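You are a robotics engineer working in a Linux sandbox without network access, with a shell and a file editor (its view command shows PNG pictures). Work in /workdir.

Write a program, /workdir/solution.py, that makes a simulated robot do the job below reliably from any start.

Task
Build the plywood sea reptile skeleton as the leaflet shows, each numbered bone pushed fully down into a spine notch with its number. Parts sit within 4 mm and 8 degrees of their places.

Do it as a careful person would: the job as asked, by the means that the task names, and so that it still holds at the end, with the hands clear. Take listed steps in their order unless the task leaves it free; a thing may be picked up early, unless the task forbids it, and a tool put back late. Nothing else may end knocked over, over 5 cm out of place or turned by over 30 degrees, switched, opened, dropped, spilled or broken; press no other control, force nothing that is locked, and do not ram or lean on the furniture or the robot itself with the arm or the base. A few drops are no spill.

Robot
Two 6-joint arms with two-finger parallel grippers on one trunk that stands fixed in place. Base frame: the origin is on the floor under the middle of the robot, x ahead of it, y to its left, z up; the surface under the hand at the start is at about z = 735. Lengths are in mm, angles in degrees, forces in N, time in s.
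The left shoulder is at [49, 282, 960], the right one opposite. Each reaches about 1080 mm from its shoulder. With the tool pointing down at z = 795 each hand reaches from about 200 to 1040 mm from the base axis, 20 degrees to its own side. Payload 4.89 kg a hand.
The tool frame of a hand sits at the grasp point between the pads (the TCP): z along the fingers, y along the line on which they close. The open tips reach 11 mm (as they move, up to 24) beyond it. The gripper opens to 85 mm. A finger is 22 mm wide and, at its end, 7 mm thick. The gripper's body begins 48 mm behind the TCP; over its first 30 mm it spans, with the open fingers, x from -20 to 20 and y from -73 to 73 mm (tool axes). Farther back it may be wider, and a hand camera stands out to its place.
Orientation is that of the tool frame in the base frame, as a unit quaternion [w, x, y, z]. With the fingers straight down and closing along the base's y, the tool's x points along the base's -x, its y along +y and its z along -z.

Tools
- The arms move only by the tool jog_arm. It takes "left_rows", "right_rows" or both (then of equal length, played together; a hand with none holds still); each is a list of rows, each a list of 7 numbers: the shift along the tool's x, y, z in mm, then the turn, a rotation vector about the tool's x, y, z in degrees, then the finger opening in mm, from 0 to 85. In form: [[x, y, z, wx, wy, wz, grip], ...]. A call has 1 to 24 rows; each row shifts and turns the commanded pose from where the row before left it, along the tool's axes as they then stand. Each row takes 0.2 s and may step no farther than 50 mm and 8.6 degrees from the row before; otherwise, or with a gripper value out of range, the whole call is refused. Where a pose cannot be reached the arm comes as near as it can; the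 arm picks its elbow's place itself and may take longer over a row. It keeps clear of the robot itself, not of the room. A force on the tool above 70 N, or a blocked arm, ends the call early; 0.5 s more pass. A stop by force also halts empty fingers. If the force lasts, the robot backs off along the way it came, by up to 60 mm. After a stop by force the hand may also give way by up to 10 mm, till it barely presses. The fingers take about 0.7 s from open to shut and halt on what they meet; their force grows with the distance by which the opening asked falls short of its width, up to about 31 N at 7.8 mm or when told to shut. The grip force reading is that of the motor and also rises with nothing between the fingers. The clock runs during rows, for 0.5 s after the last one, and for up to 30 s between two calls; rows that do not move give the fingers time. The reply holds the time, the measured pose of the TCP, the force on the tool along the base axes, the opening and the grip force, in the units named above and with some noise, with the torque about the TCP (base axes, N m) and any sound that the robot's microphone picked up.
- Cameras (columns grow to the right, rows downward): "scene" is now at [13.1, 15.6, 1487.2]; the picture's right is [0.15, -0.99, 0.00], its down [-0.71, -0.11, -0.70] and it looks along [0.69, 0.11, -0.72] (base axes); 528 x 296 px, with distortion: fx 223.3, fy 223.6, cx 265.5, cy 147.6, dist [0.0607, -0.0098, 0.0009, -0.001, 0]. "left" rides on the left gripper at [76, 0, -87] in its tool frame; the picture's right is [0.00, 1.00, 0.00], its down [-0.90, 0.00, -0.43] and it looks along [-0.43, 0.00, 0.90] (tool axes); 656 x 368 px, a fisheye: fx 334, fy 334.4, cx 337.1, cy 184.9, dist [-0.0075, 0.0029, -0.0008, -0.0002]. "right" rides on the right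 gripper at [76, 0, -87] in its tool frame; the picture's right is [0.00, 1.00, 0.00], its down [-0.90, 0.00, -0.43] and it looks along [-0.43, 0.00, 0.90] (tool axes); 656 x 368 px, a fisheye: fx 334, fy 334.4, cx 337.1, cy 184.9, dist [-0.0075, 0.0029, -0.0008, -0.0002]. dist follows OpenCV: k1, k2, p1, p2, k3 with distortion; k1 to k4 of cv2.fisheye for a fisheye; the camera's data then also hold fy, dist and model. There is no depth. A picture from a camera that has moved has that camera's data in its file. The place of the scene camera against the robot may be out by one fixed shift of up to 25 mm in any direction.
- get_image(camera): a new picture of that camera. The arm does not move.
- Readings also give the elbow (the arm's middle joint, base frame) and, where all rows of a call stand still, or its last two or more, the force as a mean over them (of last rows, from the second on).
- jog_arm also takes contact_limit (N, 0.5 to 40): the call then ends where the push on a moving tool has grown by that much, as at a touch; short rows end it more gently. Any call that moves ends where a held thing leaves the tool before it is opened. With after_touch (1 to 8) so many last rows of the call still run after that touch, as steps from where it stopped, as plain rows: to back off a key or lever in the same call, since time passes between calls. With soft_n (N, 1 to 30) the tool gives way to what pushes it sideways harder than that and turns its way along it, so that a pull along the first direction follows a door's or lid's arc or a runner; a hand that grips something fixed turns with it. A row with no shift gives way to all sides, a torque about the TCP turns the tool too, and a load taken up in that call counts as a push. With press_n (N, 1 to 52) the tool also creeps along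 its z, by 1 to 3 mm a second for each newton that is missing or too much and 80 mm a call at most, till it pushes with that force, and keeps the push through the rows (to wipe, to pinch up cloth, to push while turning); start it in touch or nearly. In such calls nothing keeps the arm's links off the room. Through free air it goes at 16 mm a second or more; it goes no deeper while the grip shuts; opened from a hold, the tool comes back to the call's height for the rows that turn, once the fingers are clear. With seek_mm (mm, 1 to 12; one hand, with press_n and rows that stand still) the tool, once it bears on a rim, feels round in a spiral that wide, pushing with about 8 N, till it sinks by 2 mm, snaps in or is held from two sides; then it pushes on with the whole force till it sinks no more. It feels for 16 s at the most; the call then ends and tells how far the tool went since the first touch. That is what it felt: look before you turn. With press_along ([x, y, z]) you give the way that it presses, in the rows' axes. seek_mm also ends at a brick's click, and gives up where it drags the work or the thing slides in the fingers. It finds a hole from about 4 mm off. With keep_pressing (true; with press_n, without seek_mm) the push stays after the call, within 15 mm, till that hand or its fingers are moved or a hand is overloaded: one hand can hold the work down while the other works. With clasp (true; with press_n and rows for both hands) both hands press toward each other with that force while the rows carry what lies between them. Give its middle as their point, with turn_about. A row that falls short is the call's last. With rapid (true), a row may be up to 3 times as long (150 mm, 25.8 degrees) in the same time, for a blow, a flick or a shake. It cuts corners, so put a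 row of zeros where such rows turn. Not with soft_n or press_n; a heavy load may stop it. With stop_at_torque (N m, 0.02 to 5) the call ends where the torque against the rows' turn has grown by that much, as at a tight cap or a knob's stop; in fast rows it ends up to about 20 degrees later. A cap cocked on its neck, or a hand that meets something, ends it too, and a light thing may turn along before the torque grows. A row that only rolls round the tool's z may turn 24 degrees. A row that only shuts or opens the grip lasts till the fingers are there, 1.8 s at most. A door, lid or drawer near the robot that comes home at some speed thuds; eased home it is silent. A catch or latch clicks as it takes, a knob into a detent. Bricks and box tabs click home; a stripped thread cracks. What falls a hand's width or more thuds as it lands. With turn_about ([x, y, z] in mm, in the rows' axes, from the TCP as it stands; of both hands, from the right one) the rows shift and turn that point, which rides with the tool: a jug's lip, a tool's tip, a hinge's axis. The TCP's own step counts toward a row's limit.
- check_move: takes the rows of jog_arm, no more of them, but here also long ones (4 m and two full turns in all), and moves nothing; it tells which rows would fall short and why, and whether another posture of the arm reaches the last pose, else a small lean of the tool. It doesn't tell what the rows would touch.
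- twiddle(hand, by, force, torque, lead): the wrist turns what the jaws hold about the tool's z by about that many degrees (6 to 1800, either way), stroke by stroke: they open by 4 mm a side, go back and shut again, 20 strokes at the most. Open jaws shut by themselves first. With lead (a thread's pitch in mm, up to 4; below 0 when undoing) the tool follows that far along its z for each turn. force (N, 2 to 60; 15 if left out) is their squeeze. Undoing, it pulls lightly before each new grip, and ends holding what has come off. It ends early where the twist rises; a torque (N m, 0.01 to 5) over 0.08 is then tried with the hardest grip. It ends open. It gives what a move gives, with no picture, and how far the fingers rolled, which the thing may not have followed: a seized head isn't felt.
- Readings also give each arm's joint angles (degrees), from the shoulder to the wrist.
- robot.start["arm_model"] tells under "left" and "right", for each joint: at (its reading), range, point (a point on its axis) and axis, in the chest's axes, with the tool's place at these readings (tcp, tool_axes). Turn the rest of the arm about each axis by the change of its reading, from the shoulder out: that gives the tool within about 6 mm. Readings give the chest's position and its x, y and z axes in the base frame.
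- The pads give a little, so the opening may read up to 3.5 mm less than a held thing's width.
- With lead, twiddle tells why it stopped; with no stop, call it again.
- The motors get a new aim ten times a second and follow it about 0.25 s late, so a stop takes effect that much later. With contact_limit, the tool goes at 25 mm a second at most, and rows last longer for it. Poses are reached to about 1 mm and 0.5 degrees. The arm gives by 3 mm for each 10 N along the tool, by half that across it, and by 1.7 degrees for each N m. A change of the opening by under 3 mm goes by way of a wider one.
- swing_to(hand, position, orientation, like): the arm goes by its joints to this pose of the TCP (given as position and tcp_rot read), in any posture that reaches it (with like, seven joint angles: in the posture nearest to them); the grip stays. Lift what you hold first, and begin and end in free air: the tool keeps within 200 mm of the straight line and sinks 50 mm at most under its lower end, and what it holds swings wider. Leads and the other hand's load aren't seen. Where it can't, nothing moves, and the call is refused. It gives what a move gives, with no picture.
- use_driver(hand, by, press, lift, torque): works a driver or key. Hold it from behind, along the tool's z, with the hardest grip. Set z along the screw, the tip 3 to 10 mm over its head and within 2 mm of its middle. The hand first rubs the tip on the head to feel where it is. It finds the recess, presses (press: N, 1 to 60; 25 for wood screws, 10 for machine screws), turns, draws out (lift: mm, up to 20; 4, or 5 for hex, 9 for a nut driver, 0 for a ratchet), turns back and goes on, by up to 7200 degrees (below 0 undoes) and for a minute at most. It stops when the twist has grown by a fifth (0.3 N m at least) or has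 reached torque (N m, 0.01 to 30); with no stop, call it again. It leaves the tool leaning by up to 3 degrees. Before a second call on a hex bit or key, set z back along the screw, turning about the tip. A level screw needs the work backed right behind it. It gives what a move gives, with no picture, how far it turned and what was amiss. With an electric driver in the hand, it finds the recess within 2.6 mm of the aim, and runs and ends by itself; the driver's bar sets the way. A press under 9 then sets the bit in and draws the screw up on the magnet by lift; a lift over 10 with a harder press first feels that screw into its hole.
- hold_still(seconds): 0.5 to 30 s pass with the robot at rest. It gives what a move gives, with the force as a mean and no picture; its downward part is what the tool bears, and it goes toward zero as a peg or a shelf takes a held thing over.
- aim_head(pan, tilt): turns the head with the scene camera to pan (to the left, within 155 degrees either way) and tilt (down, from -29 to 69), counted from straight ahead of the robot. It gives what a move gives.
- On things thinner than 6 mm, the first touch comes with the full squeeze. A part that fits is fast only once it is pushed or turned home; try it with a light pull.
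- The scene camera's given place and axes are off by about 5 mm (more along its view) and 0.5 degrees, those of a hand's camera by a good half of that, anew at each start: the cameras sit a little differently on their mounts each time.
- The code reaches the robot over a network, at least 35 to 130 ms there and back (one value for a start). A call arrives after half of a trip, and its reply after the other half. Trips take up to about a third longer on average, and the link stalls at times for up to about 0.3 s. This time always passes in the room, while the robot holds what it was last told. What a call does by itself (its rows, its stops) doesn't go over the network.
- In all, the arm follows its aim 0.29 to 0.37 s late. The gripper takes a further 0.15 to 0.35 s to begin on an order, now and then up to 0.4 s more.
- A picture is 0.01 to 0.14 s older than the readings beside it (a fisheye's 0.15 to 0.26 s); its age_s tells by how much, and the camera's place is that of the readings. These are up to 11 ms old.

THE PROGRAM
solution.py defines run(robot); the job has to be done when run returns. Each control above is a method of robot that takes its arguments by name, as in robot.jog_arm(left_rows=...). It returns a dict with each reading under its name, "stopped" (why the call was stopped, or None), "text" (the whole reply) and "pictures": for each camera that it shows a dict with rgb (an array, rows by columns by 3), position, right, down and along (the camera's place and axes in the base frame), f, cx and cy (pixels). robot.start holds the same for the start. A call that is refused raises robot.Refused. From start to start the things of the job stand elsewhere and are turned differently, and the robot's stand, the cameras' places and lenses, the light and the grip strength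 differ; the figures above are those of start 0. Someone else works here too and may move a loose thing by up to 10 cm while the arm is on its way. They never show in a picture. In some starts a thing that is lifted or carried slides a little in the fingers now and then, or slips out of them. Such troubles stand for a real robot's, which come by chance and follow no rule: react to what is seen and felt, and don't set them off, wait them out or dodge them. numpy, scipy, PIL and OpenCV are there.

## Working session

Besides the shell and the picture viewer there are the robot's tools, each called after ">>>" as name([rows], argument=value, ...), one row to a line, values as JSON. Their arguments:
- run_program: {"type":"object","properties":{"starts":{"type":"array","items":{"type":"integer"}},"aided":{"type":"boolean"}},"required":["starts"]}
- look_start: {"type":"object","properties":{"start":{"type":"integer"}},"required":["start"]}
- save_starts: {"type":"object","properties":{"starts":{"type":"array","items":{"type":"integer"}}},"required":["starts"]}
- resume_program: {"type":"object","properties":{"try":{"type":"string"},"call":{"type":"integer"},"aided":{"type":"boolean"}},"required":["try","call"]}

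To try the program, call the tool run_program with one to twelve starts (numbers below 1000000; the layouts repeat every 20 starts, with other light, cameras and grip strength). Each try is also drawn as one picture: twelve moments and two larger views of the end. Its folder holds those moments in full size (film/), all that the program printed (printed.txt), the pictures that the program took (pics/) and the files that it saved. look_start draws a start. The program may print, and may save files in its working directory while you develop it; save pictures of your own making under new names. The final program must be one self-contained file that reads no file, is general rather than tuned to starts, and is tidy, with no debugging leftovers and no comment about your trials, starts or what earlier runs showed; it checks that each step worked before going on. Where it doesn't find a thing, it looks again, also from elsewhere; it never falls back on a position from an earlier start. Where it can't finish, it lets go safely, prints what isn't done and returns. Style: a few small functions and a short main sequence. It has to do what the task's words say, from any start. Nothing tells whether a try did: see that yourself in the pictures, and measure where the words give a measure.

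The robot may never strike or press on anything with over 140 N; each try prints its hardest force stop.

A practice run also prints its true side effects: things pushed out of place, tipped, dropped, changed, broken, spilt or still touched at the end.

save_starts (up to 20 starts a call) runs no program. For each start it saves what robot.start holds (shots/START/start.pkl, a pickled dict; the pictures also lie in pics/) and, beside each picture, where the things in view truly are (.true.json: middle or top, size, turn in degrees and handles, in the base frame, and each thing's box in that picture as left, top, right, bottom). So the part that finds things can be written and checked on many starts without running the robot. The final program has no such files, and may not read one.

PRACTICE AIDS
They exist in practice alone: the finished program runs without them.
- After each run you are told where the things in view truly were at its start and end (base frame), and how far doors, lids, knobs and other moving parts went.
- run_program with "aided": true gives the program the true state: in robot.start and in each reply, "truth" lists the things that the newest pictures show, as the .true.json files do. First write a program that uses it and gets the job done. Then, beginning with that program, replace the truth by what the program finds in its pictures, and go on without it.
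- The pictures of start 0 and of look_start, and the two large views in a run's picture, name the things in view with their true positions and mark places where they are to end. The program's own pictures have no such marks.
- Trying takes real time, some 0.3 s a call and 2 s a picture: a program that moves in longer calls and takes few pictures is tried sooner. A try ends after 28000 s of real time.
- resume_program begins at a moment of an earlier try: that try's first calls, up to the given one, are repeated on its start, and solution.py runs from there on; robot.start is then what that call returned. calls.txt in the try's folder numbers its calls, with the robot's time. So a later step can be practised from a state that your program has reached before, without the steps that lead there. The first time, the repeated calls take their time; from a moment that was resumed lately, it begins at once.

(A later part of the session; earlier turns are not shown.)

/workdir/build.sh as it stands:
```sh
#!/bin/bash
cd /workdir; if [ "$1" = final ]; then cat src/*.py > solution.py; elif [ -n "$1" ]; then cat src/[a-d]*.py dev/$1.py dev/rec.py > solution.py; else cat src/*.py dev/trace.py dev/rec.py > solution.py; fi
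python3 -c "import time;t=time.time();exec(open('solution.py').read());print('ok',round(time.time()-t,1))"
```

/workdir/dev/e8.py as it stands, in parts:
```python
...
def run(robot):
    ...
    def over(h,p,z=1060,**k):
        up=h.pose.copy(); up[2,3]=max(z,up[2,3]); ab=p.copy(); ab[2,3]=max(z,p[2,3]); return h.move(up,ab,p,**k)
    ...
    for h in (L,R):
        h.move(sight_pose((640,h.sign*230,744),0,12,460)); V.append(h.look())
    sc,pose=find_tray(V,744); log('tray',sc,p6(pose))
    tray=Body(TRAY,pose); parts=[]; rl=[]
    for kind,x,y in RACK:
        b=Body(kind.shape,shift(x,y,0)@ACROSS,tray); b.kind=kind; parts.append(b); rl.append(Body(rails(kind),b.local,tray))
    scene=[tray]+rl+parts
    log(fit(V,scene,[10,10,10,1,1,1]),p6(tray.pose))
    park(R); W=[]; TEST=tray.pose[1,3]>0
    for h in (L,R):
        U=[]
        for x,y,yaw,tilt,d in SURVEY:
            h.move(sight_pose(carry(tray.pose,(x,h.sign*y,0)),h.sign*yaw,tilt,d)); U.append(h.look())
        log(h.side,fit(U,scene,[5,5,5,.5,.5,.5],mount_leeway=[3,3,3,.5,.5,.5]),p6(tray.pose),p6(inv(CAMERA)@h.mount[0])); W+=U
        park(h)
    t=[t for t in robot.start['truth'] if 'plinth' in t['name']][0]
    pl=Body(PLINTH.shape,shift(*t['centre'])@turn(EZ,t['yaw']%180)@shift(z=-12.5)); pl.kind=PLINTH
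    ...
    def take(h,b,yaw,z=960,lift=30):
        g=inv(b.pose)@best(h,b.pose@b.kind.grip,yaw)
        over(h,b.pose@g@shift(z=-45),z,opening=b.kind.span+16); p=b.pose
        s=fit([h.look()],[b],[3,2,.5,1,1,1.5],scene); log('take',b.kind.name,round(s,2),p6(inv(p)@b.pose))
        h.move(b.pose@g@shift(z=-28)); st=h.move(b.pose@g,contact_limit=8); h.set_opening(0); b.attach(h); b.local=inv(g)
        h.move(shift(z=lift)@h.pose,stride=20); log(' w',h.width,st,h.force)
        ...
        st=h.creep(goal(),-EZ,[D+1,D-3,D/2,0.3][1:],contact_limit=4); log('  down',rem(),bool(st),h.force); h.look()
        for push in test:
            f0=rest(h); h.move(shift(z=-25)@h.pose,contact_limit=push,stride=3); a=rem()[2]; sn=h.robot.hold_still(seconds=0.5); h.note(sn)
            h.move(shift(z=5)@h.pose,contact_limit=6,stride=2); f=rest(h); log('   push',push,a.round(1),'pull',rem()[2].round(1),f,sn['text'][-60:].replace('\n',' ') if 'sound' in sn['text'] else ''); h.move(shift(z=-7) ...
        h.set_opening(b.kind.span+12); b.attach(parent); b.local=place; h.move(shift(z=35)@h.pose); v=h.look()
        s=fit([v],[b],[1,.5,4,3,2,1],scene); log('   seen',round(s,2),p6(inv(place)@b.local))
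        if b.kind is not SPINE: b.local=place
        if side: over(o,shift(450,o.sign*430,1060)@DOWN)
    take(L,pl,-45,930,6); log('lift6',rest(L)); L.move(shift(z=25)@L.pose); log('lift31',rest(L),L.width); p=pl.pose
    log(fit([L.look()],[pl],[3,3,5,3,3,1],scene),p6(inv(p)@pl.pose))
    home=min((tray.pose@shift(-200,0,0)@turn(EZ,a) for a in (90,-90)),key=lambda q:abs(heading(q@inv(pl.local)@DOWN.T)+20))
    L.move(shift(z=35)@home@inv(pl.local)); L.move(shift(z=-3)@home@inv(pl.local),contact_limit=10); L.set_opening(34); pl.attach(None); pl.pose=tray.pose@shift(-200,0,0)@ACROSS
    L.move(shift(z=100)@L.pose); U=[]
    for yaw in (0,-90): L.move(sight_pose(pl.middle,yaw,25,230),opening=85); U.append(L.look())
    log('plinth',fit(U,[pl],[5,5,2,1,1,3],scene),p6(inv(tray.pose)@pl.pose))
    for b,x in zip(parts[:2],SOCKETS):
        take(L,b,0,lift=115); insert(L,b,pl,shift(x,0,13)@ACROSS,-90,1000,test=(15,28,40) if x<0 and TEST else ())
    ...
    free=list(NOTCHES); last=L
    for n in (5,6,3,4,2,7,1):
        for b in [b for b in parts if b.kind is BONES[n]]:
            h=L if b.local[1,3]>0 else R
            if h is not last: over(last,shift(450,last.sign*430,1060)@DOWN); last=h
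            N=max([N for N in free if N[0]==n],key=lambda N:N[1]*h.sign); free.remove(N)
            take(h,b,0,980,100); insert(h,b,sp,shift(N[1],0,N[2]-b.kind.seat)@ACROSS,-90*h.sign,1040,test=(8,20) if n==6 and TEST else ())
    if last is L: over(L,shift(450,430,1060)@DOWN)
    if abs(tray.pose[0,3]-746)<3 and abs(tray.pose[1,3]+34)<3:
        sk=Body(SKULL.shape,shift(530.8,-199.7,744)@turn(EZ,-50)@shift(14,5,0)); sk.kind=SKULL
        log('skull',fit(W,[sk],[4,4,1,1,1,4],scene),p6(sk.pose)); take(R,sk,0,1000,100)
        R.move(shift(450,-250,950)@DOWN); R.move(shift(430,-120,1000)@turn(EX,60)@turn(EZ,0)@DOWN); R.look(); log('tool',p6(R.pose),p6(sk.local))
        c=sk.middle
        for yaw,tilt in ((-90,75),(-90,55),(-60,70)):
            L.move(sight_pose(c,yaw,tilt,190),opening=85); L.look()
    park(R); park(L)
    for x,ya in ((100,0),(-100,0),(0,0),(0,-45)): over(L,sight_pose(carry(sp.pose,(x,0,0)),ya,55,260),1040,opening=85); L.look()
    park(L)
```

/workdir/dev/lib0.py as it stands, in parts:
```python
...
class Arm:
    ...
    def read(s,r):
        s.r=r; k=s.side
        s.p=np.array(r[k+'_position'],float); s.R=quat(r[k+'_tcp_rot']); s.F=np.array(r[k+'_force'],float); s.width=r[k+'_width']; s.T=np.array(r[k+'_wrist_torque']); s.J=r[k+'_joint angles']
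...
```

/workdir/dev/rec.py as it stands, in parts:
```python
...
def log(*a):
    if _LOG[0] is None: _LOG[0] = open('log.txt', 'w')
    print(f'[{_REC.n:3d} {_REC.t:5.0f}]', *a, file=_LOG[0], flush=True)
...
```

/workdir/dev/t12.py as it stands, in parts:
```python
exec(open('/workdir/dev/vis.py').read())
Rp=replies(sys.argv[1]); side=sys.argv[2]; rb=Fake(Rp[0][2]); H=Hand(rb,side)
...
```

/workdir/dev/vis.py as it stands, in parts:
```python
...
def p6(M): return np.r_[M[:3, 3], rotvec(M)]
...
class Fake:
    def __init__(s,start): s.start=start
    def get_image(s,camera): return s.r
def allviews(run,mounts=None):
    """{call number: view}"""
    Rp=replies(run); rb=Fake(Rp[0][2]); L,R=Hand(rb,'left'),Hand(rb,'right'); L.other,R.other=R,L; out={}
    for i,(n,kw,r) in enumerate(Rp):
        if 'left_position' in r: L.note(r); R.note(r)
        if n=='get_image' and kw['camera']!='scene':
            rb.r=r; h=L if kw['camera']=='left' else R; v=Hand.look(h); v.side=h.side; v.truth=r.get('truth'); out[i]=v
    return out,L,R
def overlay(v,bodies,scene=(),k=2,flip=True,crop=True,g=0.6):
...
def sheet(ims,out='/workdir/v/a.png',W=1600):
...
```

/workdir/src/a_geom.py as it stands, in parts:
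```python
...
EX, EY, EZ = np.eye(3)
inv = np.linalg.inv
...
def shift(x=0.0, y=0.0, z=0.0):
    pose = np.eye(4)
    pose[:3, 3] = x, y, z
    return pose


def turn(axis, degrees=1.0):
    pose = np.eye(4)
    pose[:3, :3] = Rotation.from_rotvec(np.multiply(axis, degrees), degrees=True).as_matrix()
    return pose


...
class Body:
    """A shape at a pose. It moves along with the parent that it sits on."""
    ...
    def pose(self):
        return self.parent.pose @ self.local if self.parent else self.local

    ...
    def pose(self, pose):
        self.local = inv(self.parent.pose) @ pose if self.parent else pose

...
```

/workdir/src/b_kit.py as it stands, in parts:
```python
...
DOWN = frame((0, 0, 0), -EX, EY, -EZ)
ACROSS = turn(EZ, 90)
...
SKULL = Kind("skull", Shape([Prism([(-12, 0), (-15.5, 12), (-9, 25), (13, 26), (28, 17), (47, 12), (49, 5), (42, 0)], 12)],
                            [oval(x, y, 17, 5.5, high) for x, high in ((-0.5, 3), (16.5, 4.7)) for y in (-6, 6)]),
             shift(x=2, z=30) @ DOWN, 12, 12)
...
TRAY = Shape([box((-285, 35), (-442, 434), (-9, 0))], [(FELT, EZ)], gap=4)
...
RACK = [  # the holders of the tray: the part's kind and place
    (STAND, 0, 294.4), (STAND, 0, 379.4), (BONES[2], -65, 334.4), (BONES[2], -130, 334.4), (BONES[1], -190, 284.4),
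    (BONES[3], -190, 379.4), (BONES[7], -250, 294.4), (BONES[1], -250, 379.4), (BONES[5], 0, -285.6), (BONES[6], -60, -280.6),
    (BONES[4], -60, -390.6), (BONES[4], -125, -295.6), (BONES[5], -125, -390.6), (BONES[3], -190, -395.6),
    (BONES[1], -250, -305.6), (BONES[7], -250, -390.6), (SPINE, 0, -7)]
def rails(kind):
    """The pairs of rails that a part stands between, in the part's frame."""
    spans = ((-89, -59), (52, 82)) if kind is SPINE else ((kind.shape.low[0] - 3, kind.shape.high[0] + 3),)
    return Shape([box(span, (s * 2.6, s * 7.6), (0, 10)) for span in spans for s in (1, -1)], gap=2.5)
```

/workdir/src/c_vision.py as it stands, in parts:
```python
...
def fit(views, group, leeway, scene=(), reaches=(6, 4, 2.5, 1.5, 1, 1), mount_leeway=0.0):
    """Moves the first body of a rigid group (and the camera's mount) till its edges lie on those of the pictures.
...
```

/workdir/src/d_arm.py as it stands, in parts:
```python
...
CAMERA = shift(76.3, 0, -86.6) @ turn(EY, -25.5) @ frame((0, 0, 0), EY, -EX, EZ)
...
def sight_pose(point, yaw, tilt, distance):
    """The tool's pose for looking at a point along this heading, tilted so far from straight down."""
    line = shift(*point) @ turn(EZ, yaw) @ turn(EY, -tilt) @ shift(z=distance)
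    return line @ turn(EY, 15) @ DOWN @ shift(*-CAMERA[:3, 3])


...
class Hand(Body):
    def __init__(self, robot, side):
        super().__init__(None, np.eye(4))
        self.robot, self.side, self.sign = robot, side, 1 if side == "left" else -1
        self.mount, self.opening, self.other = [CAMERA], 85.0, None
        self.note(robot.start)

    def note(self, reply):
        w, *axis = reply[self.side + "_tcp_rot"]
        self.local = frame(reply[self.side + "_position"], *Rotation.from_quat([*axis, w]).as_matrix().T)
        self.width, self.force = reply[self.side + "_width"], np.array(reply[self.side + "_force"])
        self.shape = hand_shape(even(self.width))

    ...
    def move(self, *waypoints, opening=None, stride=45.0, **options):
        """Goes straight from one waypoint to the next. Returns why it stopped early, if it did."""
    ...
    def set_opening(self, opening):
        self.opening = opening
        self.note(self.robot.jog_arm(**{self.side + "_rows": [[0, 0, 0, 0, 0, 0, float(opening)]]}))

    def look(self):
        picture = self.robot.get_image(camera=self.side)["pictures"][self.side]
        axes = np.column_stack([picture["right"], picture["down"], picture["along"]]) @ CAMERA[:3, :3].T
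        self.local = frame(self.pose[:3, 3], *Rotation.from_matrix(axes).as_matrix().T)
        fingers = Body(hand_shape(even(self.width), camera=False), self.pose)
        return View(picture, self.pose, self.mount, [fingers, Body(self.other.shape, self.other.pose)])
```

>>> run_program(starts=[3,9,27,38], aided=true)

```text
start 3: the program ran to its end; ended at 607 s after 427 calls; force stops 0; side effects: sk skull is still touched; picture: runs/011_start3/film.png
truly, at the start (base frame, mm): dark plinth middle [618.0, -9.0, 756.0], turned -127.0 degrees; forked stand middle [744.0, 261.0, 795.0], turned -90.0 degrees; forked stand middle [743.0, 346.0, 795.0], turned -90.0 degrees; long spine middle [746.0, -33.0, 788.0], turned -90.0 degrees; neck bone middle [498.0, -341.0, 765.0], turned -90.0 degrees; neck bone middle [493.0, 344.0, 765.0], turned -90.0 degrees; neck bone middle [554.0, 249.0, 765.0], turned -90.0 degrees; flipper pair middle [678.0, 300.0, 778.0], turned -90.0 degrees; flipper pair middle [613.0, 300.0, 778.0], turned -90.0 degrees; smallest rib middle [559.0, -431.0, 775.0], turned -90.0 degrees; smallest rib middle [553.0, 344.0, 775.0], turned -90.0 degrees; small rib middle [623.0, -330.0, 779.0], turned -90.0 degrees; small rib middle [689.0, -425.0, 779.0], turned -90.0 degrees; large rib middle [624.0, -425.0, 784.0], turned -90.0 degrees; large rib middle [748.0, -319.0, 784.0], turned -90.0 degrees; largest rib middle [688.0, -315.0, 788.0], turned -90.0 degrees
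truly, at the end (base frame, mm): dark plinth middle [546.0, -35.0, 756.0], turned -90.0 degrees; forked stand middle [509.0, -84.0, 808.0], turned -170.0 degrees; forked stand middle [546.0, 20.0, 808.0], turned -180.0 degrees; long spine middle [437.0, -20.0, 850.0], turned -83.0 degrees; neck bone middle [427.0, 65.0, 832.0], turned 23.0 degrees; neck bone middle [416.0, 110.0, 828.0], turned -160.0 degrees; neck bone middle [405.0, 134.0, 830.0], turned -160.0 degrees; flipper pair middle [445.0, 60.0, 818.0], turned -158.0 degrees; flipper pair middle [470.0, -115.0, 851.0], turned -160.0 degrees; smallest rib middle [464.0, -92.0, 849.0], turned 20.0 degrees; smallest rib middle [447.0, 37.0, 823.0], turned -160.0 degrees; small rib middle [453.0, 15.0, 825.0], turned 20.0 degrees; small rib middle [464.0, -70.0, 842.0], turned 20.0 degrees; large rib middle [458.0, -6.0, 827.0], turned 20.0 degrees; large rib middle [463.0, -49.0, 836.0], turned 19.0 degrees; largest rib middle [463.0, -28.0, 829.0], turned 20.0 degrees

start 9: the program ran to its end; ended at 599 s after 439 calls; force stops 0; side effects: none; picture: runs/011_start9/film.png
truly, at the start (base frame, mm): dark plinth middle [455.0, -13.0, 756.0], turned 68.0 degrees; forked stand middle [715.0, 421.0, 795.0], turned -88.0 degrees; forked stand middle [712.0, 506.0, 795.0], turned -88.0 degrees; long spine middle [726.0, 127.0, 788.0], turned -88.0 degrees; neck bone middle [487.0, -187.0, 765.0], turned -88.0 degrees; neck bone middle [462.0, 497.0, 765.0], turned -88.0 degrees; neck bone middle [526.0, 404.0, 765.0], turned -88.0 degrees; flipper pair middle [649.0, 459.0, 778.0], turned -88.0 degrees; flipper pair middle [584.0, 456.0, 778.0], turned -88.0 degrees; smallest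 rib middle [551.0, -275.0, 775.0], turned -88.0 degrees; smallest rib middle [522.0, 499.0, 775.0], turned -88.0 degrees; small rib middle [612.0, -173.0, 779.0], turned -88.0 degrees; small rib middle [680.0, -265.0, 779.0], turned -88.0 degrees; large rib middle [615.0, -268.0, 784.0], turned -88.0 degrees; large rib middle [736.0, -158.0, 784.0], turned -88.0 degrees; largest rib middle [676.0, -156.0, 788.0], turned -88.0 degrees
truly, at the end (base frame, mm): dark plinth middle [527.0, 121.0, 756.0], turned 93.0 degrees; forked stand middle [530.0, 66.0, 808.0], turned -177.0 degrees; forked stand middle [524.0, 176.0, 808.0], turned -177.0 degrees; long spine middle [526.0, 127.0, 888.0], turned -87.0 degrees; neck bone middle [520.0, 237.0, 885.0], turned 3.0 degrees; neck bone middle [519.0, 263.0, 901.0], turned -177.0 degrees; neck bone middle [518.0, 285.0, 906.0], turned -176.0 degrees; flipper pair middle [522.0, 211.0, 865.0], turned -177.0 degrees; flipper pair middle [532.0, 31.0, 859.0], turned -177.0 degrees; smallest rib middle [531.0, 55.0, 864.0], turned 3.0 degrees; smallest rib middle [523.0, 187.0, 865.0], turned -177.0 degrees; small rib middle [524.0, 165.0, 862.0], turned 3.0 degrees; small rib middle [529.0, 77.0, 861.0], turned 3.0 degrees; large rib middle [526.0, 143.0, 858.0], turned 4.0 degrees; large rib middle [528.0, 99.0, 858.0], turned 3.0 degrees; largest rib middle [527.0, 121.0, 854.0], turned 3.0 degrees

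start 27: the program ran to its end; ended at 571 s after 401 calls; force stops 0; side effects: none; picture: runs/011_start27/film.png
truly, at the start (base frame, mm): dark plinth middle [438.0, -74.0, 753.0], turned 71.0 degrees; forked stand middle [781.0, 226.0, 795.0], turned -89.0 degrees; forked stand middle [780.0, 311.0, 795.0], turned -89.0 degrees; long spine middle [785.0, -68.0, 788.0], turned -89.0 degrees; neck bone middle [539.0, -377.0, 765.0], turned -89.0 degrees; neck bone middle [530.0, 308.0, 765.0], turned -89.0 degrees; neck bone middle [591.0, 214.0, 765.0], turned -89.0 degrees; flipper pair middle [716.0, 266.0, 778.0], turned -89.0 degrees; flipper pair middle [651.0, 265.0, 778.0], turned -89.0 degrees; smallest rib middle [601.0, -466.0, 775.0], turned -89.0 degrees; smallest rib middle [590.0, 309.0, 775.0], turned -89.0 degrees; small rib middle [664.0, -365.0, 779.0], turned -89.0 degrees; small rib middle [731.0, -459.0, 779.0], turned -89.0 degrees; large rib middle [666.0, -460.0, 784.0], turned -89.0 degrees; large rib middle [789.0, -353.0, 784.0], turned -89.0 degrees; largest rib middle [729.0, -349.0, 788.0], turned -89.0 degrees
truly, at the end (base frame, mm): dark plinth middle [581.0, -74.0, 756.0], turned 91.0 degrees; forked stand middle [582.0, -131.0, 808.0], turned -179.0 degrees; forked stand middle [580.0, -17.0, 808.0], turned -179.0 degrees; long spine middle [581.0, -61.0, 891.0], turned -89.0 degrees; neck bone middle [580.0, 30.0, 886.0], turned 1.0 degrees; neck bone middle [570.0, 84.0, 750.0], turned 3.0 degrees; neck bone middle [587.0, 67.0, 746.0], turned 62.0 degrees; flipper pair middle [579.0, 21.0, 863.0], turned -179.0 degrees; flipper pair middle [582.0, -159.0, 867.0], turned -179.0 degrees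; smallest rib middle [525.0, -212.0, 746.0], turned 138.0 degrees; smallest rib middle [580.0, -3.0, 865.0], turned -179.0 degrees; small rib middle [580.0, -25.0, 862.0], turned 1.0 degrees; small rib middle [608.0, -92.0, 784.0], turned 160.0 degrees; large rib middle [647.0, -47.0, 779.0], turned -179.0 degrees; large rib middle [573.0, -115.0, 786.0], turned -178.0 degrees; largest rib middle [586.0, -97.0, 787.0], turned 146.0 degrees

start 38: the program ran to its end; ended at 615 s after 441 calls; force stops 0; side effects: none; picture: runs/011_start38/film.png
truly, at the start (base frame, mm): dark plinth middle [678.0, 35.0, 756.0], turned 75.0 degrees; forked stand middle [786.0, 299.0, 795.0], turned -90.0 degrees; forked stand middle [787.0, 384.0, 795.0], turned -90.0 degrees; long spine middle [786.0, 5.0, 788.0], turned -90.0 degrees; neck bone middle [536.0, -301.0, 765.0], turned -90.0 degrees; neck bone middle [537.0, 384.0, 765.0], turned -90.0 degrees; neck bone middle [596.0, 289.0, 765.0], turned -90.0 degrees; flipper pair middle [721.0, 339.0, 778.0], turned -90.0 degrees; flipper pair middle [656.0, 339.0, 778.0], turned -90.0 degrees; smallest rib middle [596.0, -391.0, 775.0], turned -90.0 degrees; smallest rib middle [597.0, 384.0, 775.0], turned -90.0 degrees; small rib middle [661.0, -291.0, 779.0], turned -90.0 degrees; small rib middle [726.0, -386.0, 779.0], turned -90.0 degrees; large rib middle [661.0, -386.0, 784.0], turned -90.0 degrees; large rib middle [786.0, -281.0, 784.0], turned -90.0 degrees; largest rib middle [726.0, -276.0, 788.0], turned -90.0 degrees
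truly, at the end (base frame, mm): dark plinth middle [587.0, 8.0, 756.0], turned 90.0 degrees; forked stand middle [586.0, -46.0, 808.0], turned -180.0 degrees; forked stand middle [586.0, 65.0, 808.0], turned -180.0 degrees; long spine middle [586.0, 20.0, 891.0], turned -90.0 degrees; neck bone middle [587.0, 122.0, 889.0], turned -1.0 degrees; neck bone middle [587.0, 154.0, 891.0], turned 180.0 degrees; neck bone middle [587.0, 179.0, 900.0], turned 180.0 degrees; flipper pair middle [587.0, 103.0, 863.0], turned 180.0 degrees; flipper pair middle [586.0, -81.0, 876.0], turned -180.0 degrees; smallest rib middle [586.0, -53.0, 871.0], turned 0.0 degrees; smallest rib middle [587.0, 79.0, 865.0], turned 180.0 degrees; small rib middle [587.0, 57.0, 862.0], turned 0.0 degrees; small rib middle [586.0, -31.0, 866.0], turned 0.0 degrees; large rib middle [587.0, 35.0, 860.0], turned 0.0 degrees; large rib middle [586.0, -9.0, 862.0], turned 0.0 degrees; largest rib middle [587.0, 13.0, 857.0], turned 0.0 degrees
```

```bash
cd /workdir && f(){ grep -v " w \|take\|tray\|left \|right " runs/011_start$1/log.txt | sed 's/  */ /g; s/\[ /[/g' | cut -c1-200; }; f 9 | sed -n 5,48p; echo; for s in 3 27 38; do f $s | grep -A8 "stand top" | head -9; done
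```

```text
[53 92] 0.6625954810199954 [-0.02 0.45 0.31 -1. 0.38 -0.5 ]
[61 104] plinth 0.7563841582344015 [-199.56 0.03 -1.36 -0.11 0.25 89.89]
[69 119] insert stand 0.78 [0. -0.72 -1.35 -0.03 -0.04 0.11] 0.64 [0.66 0.33 -0.24 0.1 -0.33 -0.1 ]
[73 124] mouth [-1.01 -0.76 14.01 -0.19 0.2 0.09]
[76 127] down [0.11 0.43 1.82 0.45 -0.13 0.09] True [-1.7 0.3 -0.2]
[82 132] push 15 1.6 pull 5.8 [-0.5 -0.4 -0.9] 
[88 141] push 28 -12.6 pull -12.5 [-3.7 -0.3 16.3] 
[94 149] push 40 -28.0 pull -27.9 [-0.4 -2.5 11.9] 
[98 152] seen 0.68 [0.55 1.11 2.91 0.99 0.34 0.25]
[106 167] insert stand 0.78 [-0.42 -1.07 0.14 -0.01 0.04 0.3 ] 0.65 [0.6 0.74 -0.95 0.36 -0.3 0.41]
[110 171] mouth [-0.38 -0.61 13.46 0.11 0.07 -0.19]
[111 172] down [-0.18 0.57 9.77 0.03 -0.17 0.3 ] True [0.4 -0.7 -0.6]
[115 174] seen 0.63 [-1.79 0.59 3.02 0.92 0.29 0.06]
[127 191] stand top [-55.01 0.19 107.17]
[127 191] stand top [54.55 0.7 107.53]
[127 191] insert spine 0.73 [1.01 0.45 1.31 -0.05 -0.04 0.14] 0.68 [2.59 -0.97 0.6 -0.87 -0.46 -0.09]
[131 196] mouth [1.12 -0.09 17.57 0.13 0.07 -0.35]
[134 198] down [-0.14 0.17 0.34 -0.2 -0.09 0.14] False [0.4 -0.8 0.2]
[138 201] seen 0.86 [-0.33 1.02 2.43 0.85 0.14 -0.03]
[143 211] spine 0.6775184839716312 [-1.46 0.76 100.67 -0.58 -0.2 -0.3 ]
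[152 229] insert rib 5 0.66 [-0.45 0.14 0.89 -0. 0.02 0.47] (np.float64(0.77), array([1.02, 0.48, -0.03, 0.14, -0.04, 0.29])) 0.88 [0.79 0.69 0.39 0.32 0.21 -0.44]
[156 233] mouth [-0.21 0.16 26.55 -0.12 -0.31 0.14]
[159 236] down [0.2 0.95 0.65 0.14 0.25 -0.35] False [-0.5 -0.1 0.1]
[163 239] seen 0.8 [0.6 0.67 -0.06 -0.05 -0.14 0.13]
[171 254] insert rib 5 0.61 [0.48 -0.36 0.89 -0.02 0.02 0.08] (np.float64(0.8), array([-0.39, -0.32, -0.16, -0.03, -0.23, -0.08])) 0.82 [1.59 0.25 -0.37 0.61 -0.45 -0.05]
[175 258] mouth [-0.03 0.25 25.27 -0. -0.12 0.04]
[178 261] down [-0.59 1.32 -0.73 0.25 0.12 0.12] False [-0.8 -0.5 -0.5]
[182 263] seen 0.73 [0.72 -0.07 0.41 0.04 -0.58 0.56]
[190 277] insert rib 6 0.66 [-0.76 0.6 0.48 -0.01 -0.02 -0.17] (np.float64(0.75), array([0.25, -0.04, -0.3 , 0.35, -0.14, 0.09])) 0.84 [-0.84 0.8 0.81 0.77 1.37 0.04]
[194 281] mouth [-0.83 0.15 25.91 -0.06 0.27 -0.12]
[197 284] down [-0.42 -0.26 0.31 -0.06 0.27 -0.12] False [0.4 0.6 0.7]
[203 290] push 8 -0.9 pull 2.4 [-0.3 0.7 -0.9] 
[209 298] push 20 -1.9 pull 2.4 [-0.8 0.2 -0.2] 
[213 303] seen 0.77 [-0.23 0.19 -0.26 0.31 0.18 0.05]
[222 320] insert rib 3 0.65 [0.33 0.08 -1.17 -0.01 0.05 -1.04] (np.float64(0.75), array([-0.02, -0.54, -0.1 , 0.08, 0.06, 0.56])) 0.69 [1.52 -0.49 0.39 0.15 -1.03 -0.4 ]
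[226 324] mouth [0.81 -0.38 26.28 -0.05 -0.13 0.09]
[229 327] down [0. -0.21 0.58 0.04 -0.05 0.09] False [-0.9 -0.4 2.9]
[233 330] seen 0.76 [-1.2 0.08 1.96 -0.24 0.66 0.17]
[242 346] insert rib 3 0.69 [0.44 1. 0.55 -0. 0.04 1.11] (np.float64(0.63), array([-1.02, 0.25, -0.25, -0.22, -0.03, -0.4 ])) 0.84 [0.89 0.61 -2.08 -0.2 0.19 -0.38]
[246 350] mouth [0.4 -0.13 25.54 -0.07 -0.04 -0.2 ]
[249 353] down [0.41 0.13 0.64 -0.07 -0.04 -0.12] False [0.5 0.9 0.9]
[253 356] seen 0.74 [-0.13 0.1 0.4 0.03 0.06 -0.06]
[261 370] insert rib 4 0.72 [-0.83 -0.91 0.27 -0. -0.01 -0.1 ] (np.float64(0.66), array([0.96, 0.22, -0.04, -0.29, -0.03, -0.1 ])) 0.8 [-0.41 -1.78 -1.37 -0.11 1.45 0.42]
[265 374] mouth [-0.84 -0.47 25.79 0.03 -0.04 0.07]

[111 177] stand top [-53.92 0.75 107.28]
[111 177] stand top [56.47 0.34 106.98]
[111 177] insert spine 0.72 [1.24 -0.7 0.48 -0.14 0.11 0.26] 0.67 [0.76 -0.01 0.08 0.02 0.17 -0.21]
[115 182] mouth [-0.51 -0.81 17.69 -0.2 0.01 0.41]
[118 185] down [0.57 0.37 0.62 -0.12 0.24 -0.32] False [-0.5 -0.1 0.6]
[122 187] seen 0.81 [-0.97 2.47 -1.28 0.65 0.98 -0.06]
[127 197] spine 0.6688060876368822 [0.03 1.45 99.88 -0.68 0.05 -0.13]
[136 216] insert rib 5 0.64 [1.83 0.89 0.39 -0. 0.02 -0.04] (np.float64(0.75), array([0.45, 0.14, -0.03, -0.16, -0.02, 0.13])) 0.88 [-2. 0.88 -0.05 0.48 2.65 -0.14]
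[140 220] mouth [-0.52 -0.89 25.8 -0.24 -0.08 -0.12]
[109 170] stand top [-52.38 -0.41 106.81]
[109 170] stand top [57.05 -0.15 106.72]
[109 170] insert spine 0.5 [0.2 -1.37 2.81 0.25 -0.11 -0.19] 0.55 [6.7 0.79 0.25 0.65 0.72 0.09]
[113 175] mouth [-0.34 0.36 16.76 -0.1 -0.01 0.12]
[115 177] down [-0.79 -0.24 9.1 -0.18 0.56 0.11] True [-1. 0.2 1.3]
[119 180] seen 0.51 [0.53 -0.91 -1.33 -1.16 -0.44 -0.54]
[124 190] spine 0.24480034863755065 [0.09 -7.99 99.05 -8.65 -1.21 -0.21]
[133 209] insert rib 5 0.66 [1.38 -0.52 -1.13 0.01 -0.02 0.5 ] (np.float64(0.36), array([-0.08, -0.7 , 0. , 0.08, 0.01, -0.04])) 0.68 [2.61 -1.03 1.57 1.13 -1.14 1.04]
[137 213] mouth [-4.74 -2.11 28.38 -0.11 0.24 0.24]
[129 197] stand top [-56.16 0.1 107.35]
[129 197] stand top [54.6 -0. 107.56]
[129 197] insert spine 0.72 [1.2 0.24 3.07 -0.18 -0.2 0.04] 0.67 [-1.29 0.2 0.3 -0.66 -0.01 -0.11]
[133 201] mouth [0.63 -0.82 16.96 -0.06 -0.2 -0.02]
[136 204] down [0.51 0.87 0.77 -0.14 -0.12 -0.1 ] False [-0.4 0. 2.5]
[140 207] seen 0.85 [-0.8 1.43 -1.52 0.33 0.75 0.01]
[145 217] spine 0.6571947672878802 [-1.03 -0.14 98. -1.03 -0.18 -0.14]
[154 236] insert rib 5 0.63 [0.31 -1.11 -0.12 -0.01 -0.05 0.43] (np.float64(0.76), array([0.42, 1.2 , -0.02, -0.03, 0.02, -0.39])) 0.86 [0.01 -0.16 0.43 0.1 0.1 0.04]
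[158 240] mouth [-0.26 -0.52 26.31 0.04 -0.04 -0.01]
```

```bash
cd /workdir && grep -h "left \|right \|skull\|tool" runs/011_start*/log.txt | cut -c1-170
python3 - <<'E'
s=open('/workdir/src/d_arm.py').read()
s=s.replace('''    def look(self):
        picture''','''    def look(self):
        self.note(self.robot.hold_still(seconds=0.5))
        picture''')
open('/workdir/src/d_arm.py','w').write(s)
s=open('/workdir/dev/vis.py').read()
s=s.replace("    def get_image(s,camera): return s.r\n","    def get_image(s,camera): return s.r\n    def hold_still(s,seconds): return s.last\n").replace("L.note(r); R.note(r)\n","L.note(r); R.note(r); rb.last=r\n").replace("def __init__(s,start): s.start=start","def __init__(s,start): s.start=s.last=start")
open('/workdir/dev/vis.py','w').write(s)
s=open('/workdir/dev/e8.py').read()
s=s.replace("TEST=tray.pose[1,3]>0","TEST=False")
i=s.index("    if abs(tray.pose[0,3]-746)"); j=s.index("    park(R); park(L)")
blk=s[i:j]; s=s[:i]+s[j:]
blk='''    if abs(tray.pose[0,3]-746)<3 and abs(tray.pose[1,3]+34)<3:
        sk=Body(SKULL.shape,shift(530.8,-199.7,744)@turn(EZ,-50)@shift(14,5,0)); sk.kind=SKULL
        log('skull',fit(W,[sk],[4,4,1,1,1,4],scene),p6(sk.pose)); take(R,sk,0,1000,100); R.look()
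        R.move(shift(520,-150,950)@DOWN); R.move(shift(520,-60,950)@turn(EX,75)@turn(EZ,0)@DOWN); R.look(); log('tool',p6(R.pose),p6(sk.local))
        c=sk.middle
        for yaw,tilt in ((-90,80),(-90,60),(-60,75),(-90,35),(-120,70)):
            L.move(sight_pose(c,yaw,tilt,160),opening=85); L.look()
        park(L); R.move(shift(500,-250,950)@DOWN); R.move(shift(500,-250,790)@DOWN); R.move(shift(500,-250,760)@DOWN,contact_limit=4); R.set_opening(40); R.move(shift(500,-250,1000)@DOWN); R.move(shift(450,-430,1060)@DOWN,opening=85)
'''
s=s.replace("    take(L,pl,-45",blk+"    take(L,pl,-45").replace("    park(R); park(L)\n","    over(R,shift(450,-430,1060)@DOWN); over(L,shift(450,430,1060)@DOWN)\n")
open('/workdir/dev/e8.py','w').write(s)
E
./build.sh e8
```

```text
[ 23    38] left 0.53574784765834 [784.45 -72.21 742.3    0.31   0.2    0.49] [-0.82  1.34 -1.31  0.3   0.45  0.6 ]
[ 42    71] right 0.3924790958475185 [783.84 -72.06 742.17   0.23  -0.74   0.6 ] [-0.49 -1.9   0.5   0.13 -0.24 -0.03]
[ 49    91]  w 18.3 stopped in row 1 (left hand): the force on the tool changed by as much as was asked; the commanded pose now lies on the row's line, as far along as th
[ 23    38] left 0.6778060910485776 [745.34 -33.87 743.59   0.03  -0.05   0.29] [-0.42  2.    2.36 -0.    0.02 -0.23]
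[ 42    73] right 0.5552836187397608 [746.12 -33.32 745.07  -0.19  -0.34   0.26] [ 1.22 -0.04 -4.49  0.29 -0.29 -0.04]
[400   562] skull 0.663305640613648 [ 542.91 -206.2   743.57   -0.83    0.71  -49.14]
[403   570] take skull 0.83 [ 1.72  0.56  0.71  0.3   0.76 -0.96]
[410   581] tool [ 430.   -119.3  1001.8     0.29  155.63   90.42] [  2.  -0.  30.   0. 180.   0.]
[ 23    37] left 0.666575147541413 [785.93   4.87 743.63   0.09  -0.02  -0.08] [ 0.84 -0.61 -4.23 -0.24  0.26 -0.  ]
[ 42    72] right 0.5726273319779497 [787.11   5.19 748.2    0.08  -0.02  -0.21] [ 2.17 -0.62 -4.21 -0.12 -0.14  0.23]
[ 23    37] left 0.6024687584652813 [724.64 125.85 745.18  -0.1    0.02   1.86] [ 3.9   0.87  5.63  0.07 -0.37  0.28]
[ 42    69] right 0.6264806119666952 [725.09 128.18 744.06  -0.16   0.07   2.25] [ 1.05  1.9  -4.89 -0.1  -0.1  -0.36]
ok 2.4
```

>>> run_program(starts=[3,27,34], aided=true)

```text
start 3: the program ran to its end; ended at 726 s after 545 calls; force stops 0; side effects: none; picture: runs/012_start3/film.png
truly, at the start (base frame, mm): dark plinth middle [618.0, -9.0, 756.0], turned -127.0 degrees; forked stand middle [744.0, 261.0, 795.0], turned -90.0 degrees; forked stand middle [743.0, 346.0, 795.0], turned -90.0 degrees; long spine middle [746.0, -33.0, 788.0], turned -90.0 degrees; neck bone middle [498.0, -341.0, 765.0], turned -90.0 degrees; neck bone middle [493.0, 344.0, 765.0], turned -90.0 degrees; neck bone middle [554.0, 249.0, 765.0], turned -90.0 degrees; flipper pair middle [678.0, 300.0, 778.0], turned -90.0 degrees; flipper pair middle [613.0, 300.0, 778.0], turned -90.0 degrees; smallest rib middle [559.0, -431.0, 775.0], turned -90.0 degrees; smallest rib middle [553.0, 344.0, 775.0], turned -90.0 degrees; small rib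 middle [623.0, -330.0, 779.0], turned -90.0 degrees; small rib middle [689.0, -425.0, 779.0], turned -90.0 degrees; large rib middle [624.0, -425.0, 784.0], turned -90.0 degrees; large rib middle [748.0, -319.0, 784.0], turned -90.0 degrees; largest rib middle [688.0, -315.0, 788.0], turned -90.0 degrees
truly, at the end (base frame, mm): dark plinth middle [546.0, -36.0, 756.0], turned -89.0 degrees; forked stand middle [547.0, -93.0, 809.0], turned -179.0 degrees; forked stand middle [545.0, 19.0, 808.0], turned -180.0 degrees; long spine middle [486.0, -56.0, 757.0], turned -69.0 degrees; neck bone middle [548.0, 114.0, 756.0], turned 0.0 degrees; neck bone middle [533.0, 143.0, 750.0], turned -141.0 degrees; neck bone middle [547.0, 159.0, 746.0], turned -179.0 degrees; flipper pair middle [554.0, 87.0, 755.0], turned 176.0 degrees; flipper pair middle [554.0, -122.0, 787.0], turned -179.0 degrees; smallest rib middle [552.0, -97.0, 872.0], turned 0.0 degrees; smallest rib middle [551.0, 35.0, 788.0], turned 180.0 degrees; small rib middle [640.0, 13.0, 771.0], turned -179.0 degrees; small rib middle [548.0, -31.0, 782.0], turned 3.0 degrees; large rib middle [550.0, -46.0, 784.0], turned 0.0 degrees; large rib middle [549.0, -73.0, 794.0], turned 0.0 degrees; largest rib middle [546.0, -43.0, 787.0], turned 1.0 degrees

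start 27: the program ran to its end; ended at 668 s after 504 calls; force stops 0; side effects: none; picture: runs/012_start27/film.png
truly, at the start (base frame, mm): dark plinth middle [438.0, -74.0, 753.0], turned 71.0 degrees; forked stand middle [781.0, 226.0, 795.0], turned -89.0 degrees; forked stand middle [780.0, 311.0, 795.0], turned -89.0 degrees; long spine middle [785.0, -68.0, 788.0], turned -89.0 degrees; neck bone middle [539.0, -377.0, 765.0], turned -89.0 degrees; neck bone middle [530.0, 308.0, 765.0], turned -89.0 degrees; neck bone middle [591.0, 214.0, 765.0], turned -89.0 degrees; flipper pair middle [716.0, 266.0, 778.0], turned -89.0 degrees; flipper pair middle [651.0, 265.0, 778.0], turned -89.0 degrees; smallest rib middle [601.0, -466.0, 775.0], turned -89.0 degrees; smallest rib middle [590.0, 309.0, 775.0], turned -89.0 degrees; small rib middle [664.0, -365.0, 779.0], turned -89.0 degrees; small rib middle [731.0, -459.0, 779.0], turned -89.0 degrees; large rib middle [666.0, -460.0, 784.0], turned -89.0 degrees; large rib middle [789.0, -353.0, 784.0], turned -89.0 degrees; largest rib middle [729.0, -349.0, 788.0], turned -89.0 degrees
truly, at the end (base frame, mm): dark plinth middle [582.0, -65.0, 756.0], turned 91.0 degrees; forked stand middle [582.0, -120.0, 808.0], turned -179.0 degrees; forked stand middle [581.0, -10.0, 808.0], turned -179.0 degrees; long spine middle [521.0, -78.0, 753.0], turned -81.0 degrees; neck bone middle [764.0, 111.0, 759.0], turned -160.0 degrees; neck bone middle [624.0, 75.0, 746.0], turned 44.0 degrees; neck bone middle [583.0, 99.0, 765.0], turned -179.0 degrees; flipper pair middle [493.0, 0.0, 777.0], turned 2.0 degrees; flipper pair middle [689.0, -211.0, 746.0], turned 23.0 degrees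; smallest rib middle [641.0, -181.0, 755.0], turned 164.0 degrees; smallest rib middle [502.0, -22.0, 769.0], turned 8.0 degrees; small rib middle [648.0, -21.0, 774.0], turned -175.0 degrees; small rib middle [621.0, -118.0, 759.0], turned 108.0 degrees; large rib middle [661.0, -53.0, 778.0], turned -179.0 degrees; large rib middle [675.0, -105.0, 746.0], turned -137.0 degrees; largest rib middle [464.0, -150.0, 756.0], turned -27.0 degrees

start 34: the program ran to its end; ended at 643 s after 509 calls; force stops 0; side effects: none; picture: runs/012_start34/film.png
truly, at the start (base frame, mm): dark plinth middle [604.0, 236.0, 756.0], turned -156.0 degrees; forked stand middle [749.0, 402.0, 795.0], turned -89.0 degrees; forked stand middle [748.0, 487.0, 795.0], turned -89.0 degrees; long spine middle [752.0, 108.0, 788.0], turned -89.0 degrees; neck bone middle [506.0, -201.0, 765.0], turned -89.0 degrees; neck bone middle [498.0, 484.0, 765.0], turned -89.0 degrees; neck bone middle [559.0, 390.0, 765.0], turned -89.0 degrees; flipper pair middle [683.0, 441.0, 778.0], turned -89.0 degrees; flipper pair middle [618.0, 440.0, 778.0], turned -89.0 degrees; smallest rib middle [567.0, -290.0, 775.0], turned -89.0 degrees; smallest rib middle [558.0, 485.0, 775.0], turned -89.0 degrees; small rib middle [631.0, -190.0, 779.0], turned -89.0 degrees; small rib middle [697.0, -284.0, 779.0], turned -89.0 degrees; large rib middle [632.0, -285.0, 784.0], turned -89.0 degrees; large rib middle [756.0, -178.0, 784.0], turned -89.0 degrees; largest rib middle [696.0, -174.0, 788.0], turned -89.0 degrees
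truly, at the end (base frame, mm): dark plinth middle [551.0, 105.0, 756.0], turned -89.0 degrees; forked stand middle [552.0, 52.0, 808.0], turned -179.0 degrees; forked stand middle [550.0, 161.0, 808.0], turned -179.0 degrees; long spine middle [551.0, 115.0, 891.0], turned -89.0 degrees; neck bone middle [549.0, 225.0, 882.0], turned 1.0 degrees; neck bone middle [549.0, 250.0, 891.0], turned -179.0 degrees; neck bone middle [717.0, 265.0, 759.0], turned -7.0 degrees; flipper pair middle [549.0, 198.0, 863.0], turned -180.0 degrees; flipper pair middle [552.0, 18.0, 867.0], turned -179.0 degrees; smallest rib middle [552.0, 42.0, 871.0], turned 1.0 degrees; smallest rib middle [550.0, 174.0, 865.0], turned -179.0 degrees; small rib middle [550.0, 152.0, 862.0], turned 1.0 degrees; small rib middle [551.0, 64.0, 866.0], turned 1.0 degrees; large rib middle [550.0, 130.0, 860.0], turned 1.0 degrees; large rib middle [551.0, 86.0, 862.0], turned 1.0 degrees; largest rib middle [551.0, 107.0, 857.0], turned 1.0 degrees
```

```bash
cd /workdir && f(){ grep -v " w \|take" runs/012_start$1/log.txt | sed 's/np.float64//; s/array//; s/  */ /g; s/\[ /[/g' | cut -c1-170; }; f 3 | sed -n 2,24p; echo; f 27 | sed -n 2,23p;  echo; f 34 | sed -n '2,4p;15,21p'
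```

```text
[6 6] 0.4752754821202194 [745.61 -33.98 743.35 -0.08 0.14 0.08]
[34 48] left 0.6899999828142419 [746.12 -33.55 743.92 0.09 -0.08 0.44] [-0.41 2.28 2.04 -0.04 0.07 -0.33]
[62 90] right 0.7033106568480423 [745.74 -33.41 744.52 -0.01 0.02 0.48] [-0.14 -1.58 -5.41 0.19 -0.05 0.01]
[63 97] plinth 0.7745557837886957 [617.51 -8.99 743.64 0.34 0.17 52.73]
[63 97] skull 0.7500516989396226 [542.62 -206.33 743.93 -0.43 1.06 -49.83]
[76 118] tool [519.2 -61.4 950.1 -0.48 142.91 109.3 ] [2. 0. 30. -0. -180. -0.]
[106 162] lift6 [0.2 -0.1 -3.6]
[108 164] lift31 [0. 1. -3.7] 18.4
[110 165] 0.6605921127317929 [0.16 0.92 -0.26 -0.02 -0.29 -0.21]
[120 179] plinth 0.7873796362944111 [-199.59 -0.5 -0.8 1.33 1.03 90.16]
[130 196] insert stand 0.74 [0.08 -0.23 0.86 -0.02 0.05 -0.1 ] 0.71 [0.13 -0.62 -3.15 0.32 0.03 0.52]
[134 200] mouth [-0.57 0.44 13.86 0.2 -0.02 -0.2 ]
[137 203] down [-0.21 0.36 5.76 0.11 -0.1 0.45] True [-0.3 0.3 0.5]
[143 208] seen 0.65 [-0.47 -0.05 -0.78 0.33 -1.34 0.08]
[153 224] insert stand 0.63 [-1.07 0.08 -0.29 -0.01 -0.07 0.01] 0.7 [-0.12 -1.06 -0.97 0.85 0.2 0.05]
[157 228] mouth [-1.01 0.86 14.31 0. 0.01 0.12]
[160 231] down [-0.57 0.02 0.22 0.01 0. -0.37] False [0.7 0.9 1.5]
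[166 235] seen 0.64 [-0.7 0.57 -1.76 0.36 -1.49 -0.04]
[182 256] stand top [-54.37 1.19 107.01]
[182 256] stand top [56.38 1.01 106.86]
[182 256] insert spine 0.71 [0.8 0.54 -0.82 -0.3 0.24 0.04] 0.69 [0.18 -0.35 -0.82 -0.15 -0.11 0.04]
[186 260] mouth [0.45 0.72 16.17 -0.05 0.01 0.07]
[188 263] down [0.44 -0.43 9.19 -0.05 0.01 0.07] True [0.7 1.1 -0.6]

[6 7] 0.5305591029579653 [785.75 -73.51 742.2 0.25 -0.77 0.77]
[34 47] left 0.5649758083298057 [785.72 -69.64 743.01 0.2 0.24 0.76] [0.74 -0.24 -0.92 -0.07 0.57 0.15]
[62 89] right 0.5475036490931496 [785.03 -65.58 741.67 -0.11 0.26 0.83] [0.53 -1.06 -0.49 0.15 -0.32 -0. ]
[63 96] plinth 0.5543664428252221 [437.98 -74.52 739.7 -2.64 -4.26 70.24]
[71 109] lift6 [0.2 -0.1 -3.5]
[73 111] lift31 [-0.1 0.4 -3.1] 18.4
[75 112] 0.6265339785380983 [-2.77 -1.01 -0.79 0.34 -0.39 0.05]
[85 126] plinth 0.5659626510355759 [-202.52 1.67 0.5 0.83 -0.02 90.06]
[95 143] insert stand 0.69 [0.57 2.47 -1.33 -0.03 -0.02 -0.16] 0.55 [-2.67 2.66 3.42 0.57 1. -0.16]
[99 148] mouth [1.14 0.69 14.54 0.04 0. -0.08]
[100 149] down [0.53 0.06 13.23 0.04 0.01 0.41] True [-0.2 -0.1 -0.1]
[106 153] seen 0.61 [-1.09 0.28 0.31 0.23 -0.83 0.02]
[116 170] insert stand 0.64 [-0.62 1.78 -0. 0.02 0.06 -0.07] 0.5 [-2.18 1.81 1.7 0.16 0.68 0.02]
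[120 174] mouth [-0.21 0.28 14.51 -0.14 -0.02 -0.15]
[123 177] down [0.49 0.5 1.02 0.1 -0.26 0.01] True [1.6 0.6 1.1]
[129 181] seen 0.57 [0.71 0.83 -0.26 0.33 -0.94 -0.01]
[145 202] stand top [-53.57 0.5 107.16]
[145 202] stand top [55.32 0.31 106.66]
[145 202] insert spine 0.57 [1.38 -2.1 1. -0.01 -0.18 0.38] 0.54 [1.66 0.12 0.71 -0.33 0.51 -0.49]
[149 207] mouth [0.15 0.29 17.33 0.12 -0.14 0.08]
[152 210] down [-0.78 -0.55 5.77 0.12 0.02 0.08] True [0.6 -0.9 1. ]
[158 214] seen 0.35 [-0.17 -1.36 -1.41 -0.87 0.37 0.33]

[6 5] 0.5706334770836788 [753.91 107.16 745.86 0.46 -0.22 0.81]
[34 44] left 0.6470484662743483 [752.96 107.7 744.66 0.06 -0.04 0.79] [1.6 -0.78 2.69 0.22 -0.11 0.07]
[62 84] right 0.7109691629873867 [752.19 107.7 744.26 -0.02 -0.03 0.75] [1.02 0.33 -1.29 0.2 -0.14 0.21]
[122 170] mouth [-0.47 -0.02 13.34 -0.02 0.17 -0.03]
[124 171] down [-0.24 -0.1 8.94 -0.18 -0.15 -0.19] True [-0.6 -0.7 -2. ]
[130 176] seen 0.6 [0.42 0.86 -0.63 0.65 -0.84 -0.64]
[146 197] stand top [-54.82 0.97 107.47]
[146 197] stand top [55.37 0.67 107.45]
[146 197] insert spine 0.73 [2.29 0.06 -0.07 -0.26 0.01 -1.1 ] 0.73 [0.92 -0.09 -0.62 -0.25 0.03 -0.09]
[150 201] mouth [0.54 0.26 16.18 -0.35 -0.06 0.03]
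```

```bash
cd /workdir && cat >> dev/vis.py <<'E'
def mkscene(pose):
    tray=Body(TRAY,pose); parts=[Body(k.shape,shift(x,y,0)@ACROSS,tray) for k,x,y in RACK]; rl=[Body(rails(k),b.local,tray) for b,(k,_,_) in zip(parts,RACK)]
    return tray,parts,rl
E
cat > dev/t13.py <<'E'
exec(open('/workdir/dev/vis.py').read())
V,L,R=allviews('012_start27'); ks=[k for k in V if 6<k<63]
tray,parts,rl=mkscene(shift(785,-68,744)@turn(EZ,1.1)); sc=[tray]+parts+rl
for h in (L,R):
    U=[V[k] for k in ks if V[k].side==h.side]; tray.pose=shift(785,-68,744)@turn(EZ,1.1)
    print(fit(U,sc,[.3,.3,.3,.05,.05,.1],mount_leeway=[3,3,3,.5,.5,.5]),p6(tray.pose),p6(inv(CAMERA)@h.mount[0]))
print(V[ks[0]].data['dist'],V[ks[0]].data['age_s'])
sheet([overlay(V[k],sc,k=2,crop=False)[100:] for k in (ks[2],ks[10])],W=1312)
E
python3 dev/t13.py
```

```text
0.5365213271896987 [784.43 -69.86 742.29   0.14   0.16   0.72] [ 0.82 -2.07 -0.09 -0.15  0.47  0.18]
0.6667902451212872 [784.95 -67.61 744.4    0.02  -0.02   0.84] [-4.02 -2.02 -2.45 -0.1   0.04  0.03]
[-0.01  0.   -0.   -0.  ] 0.251
```

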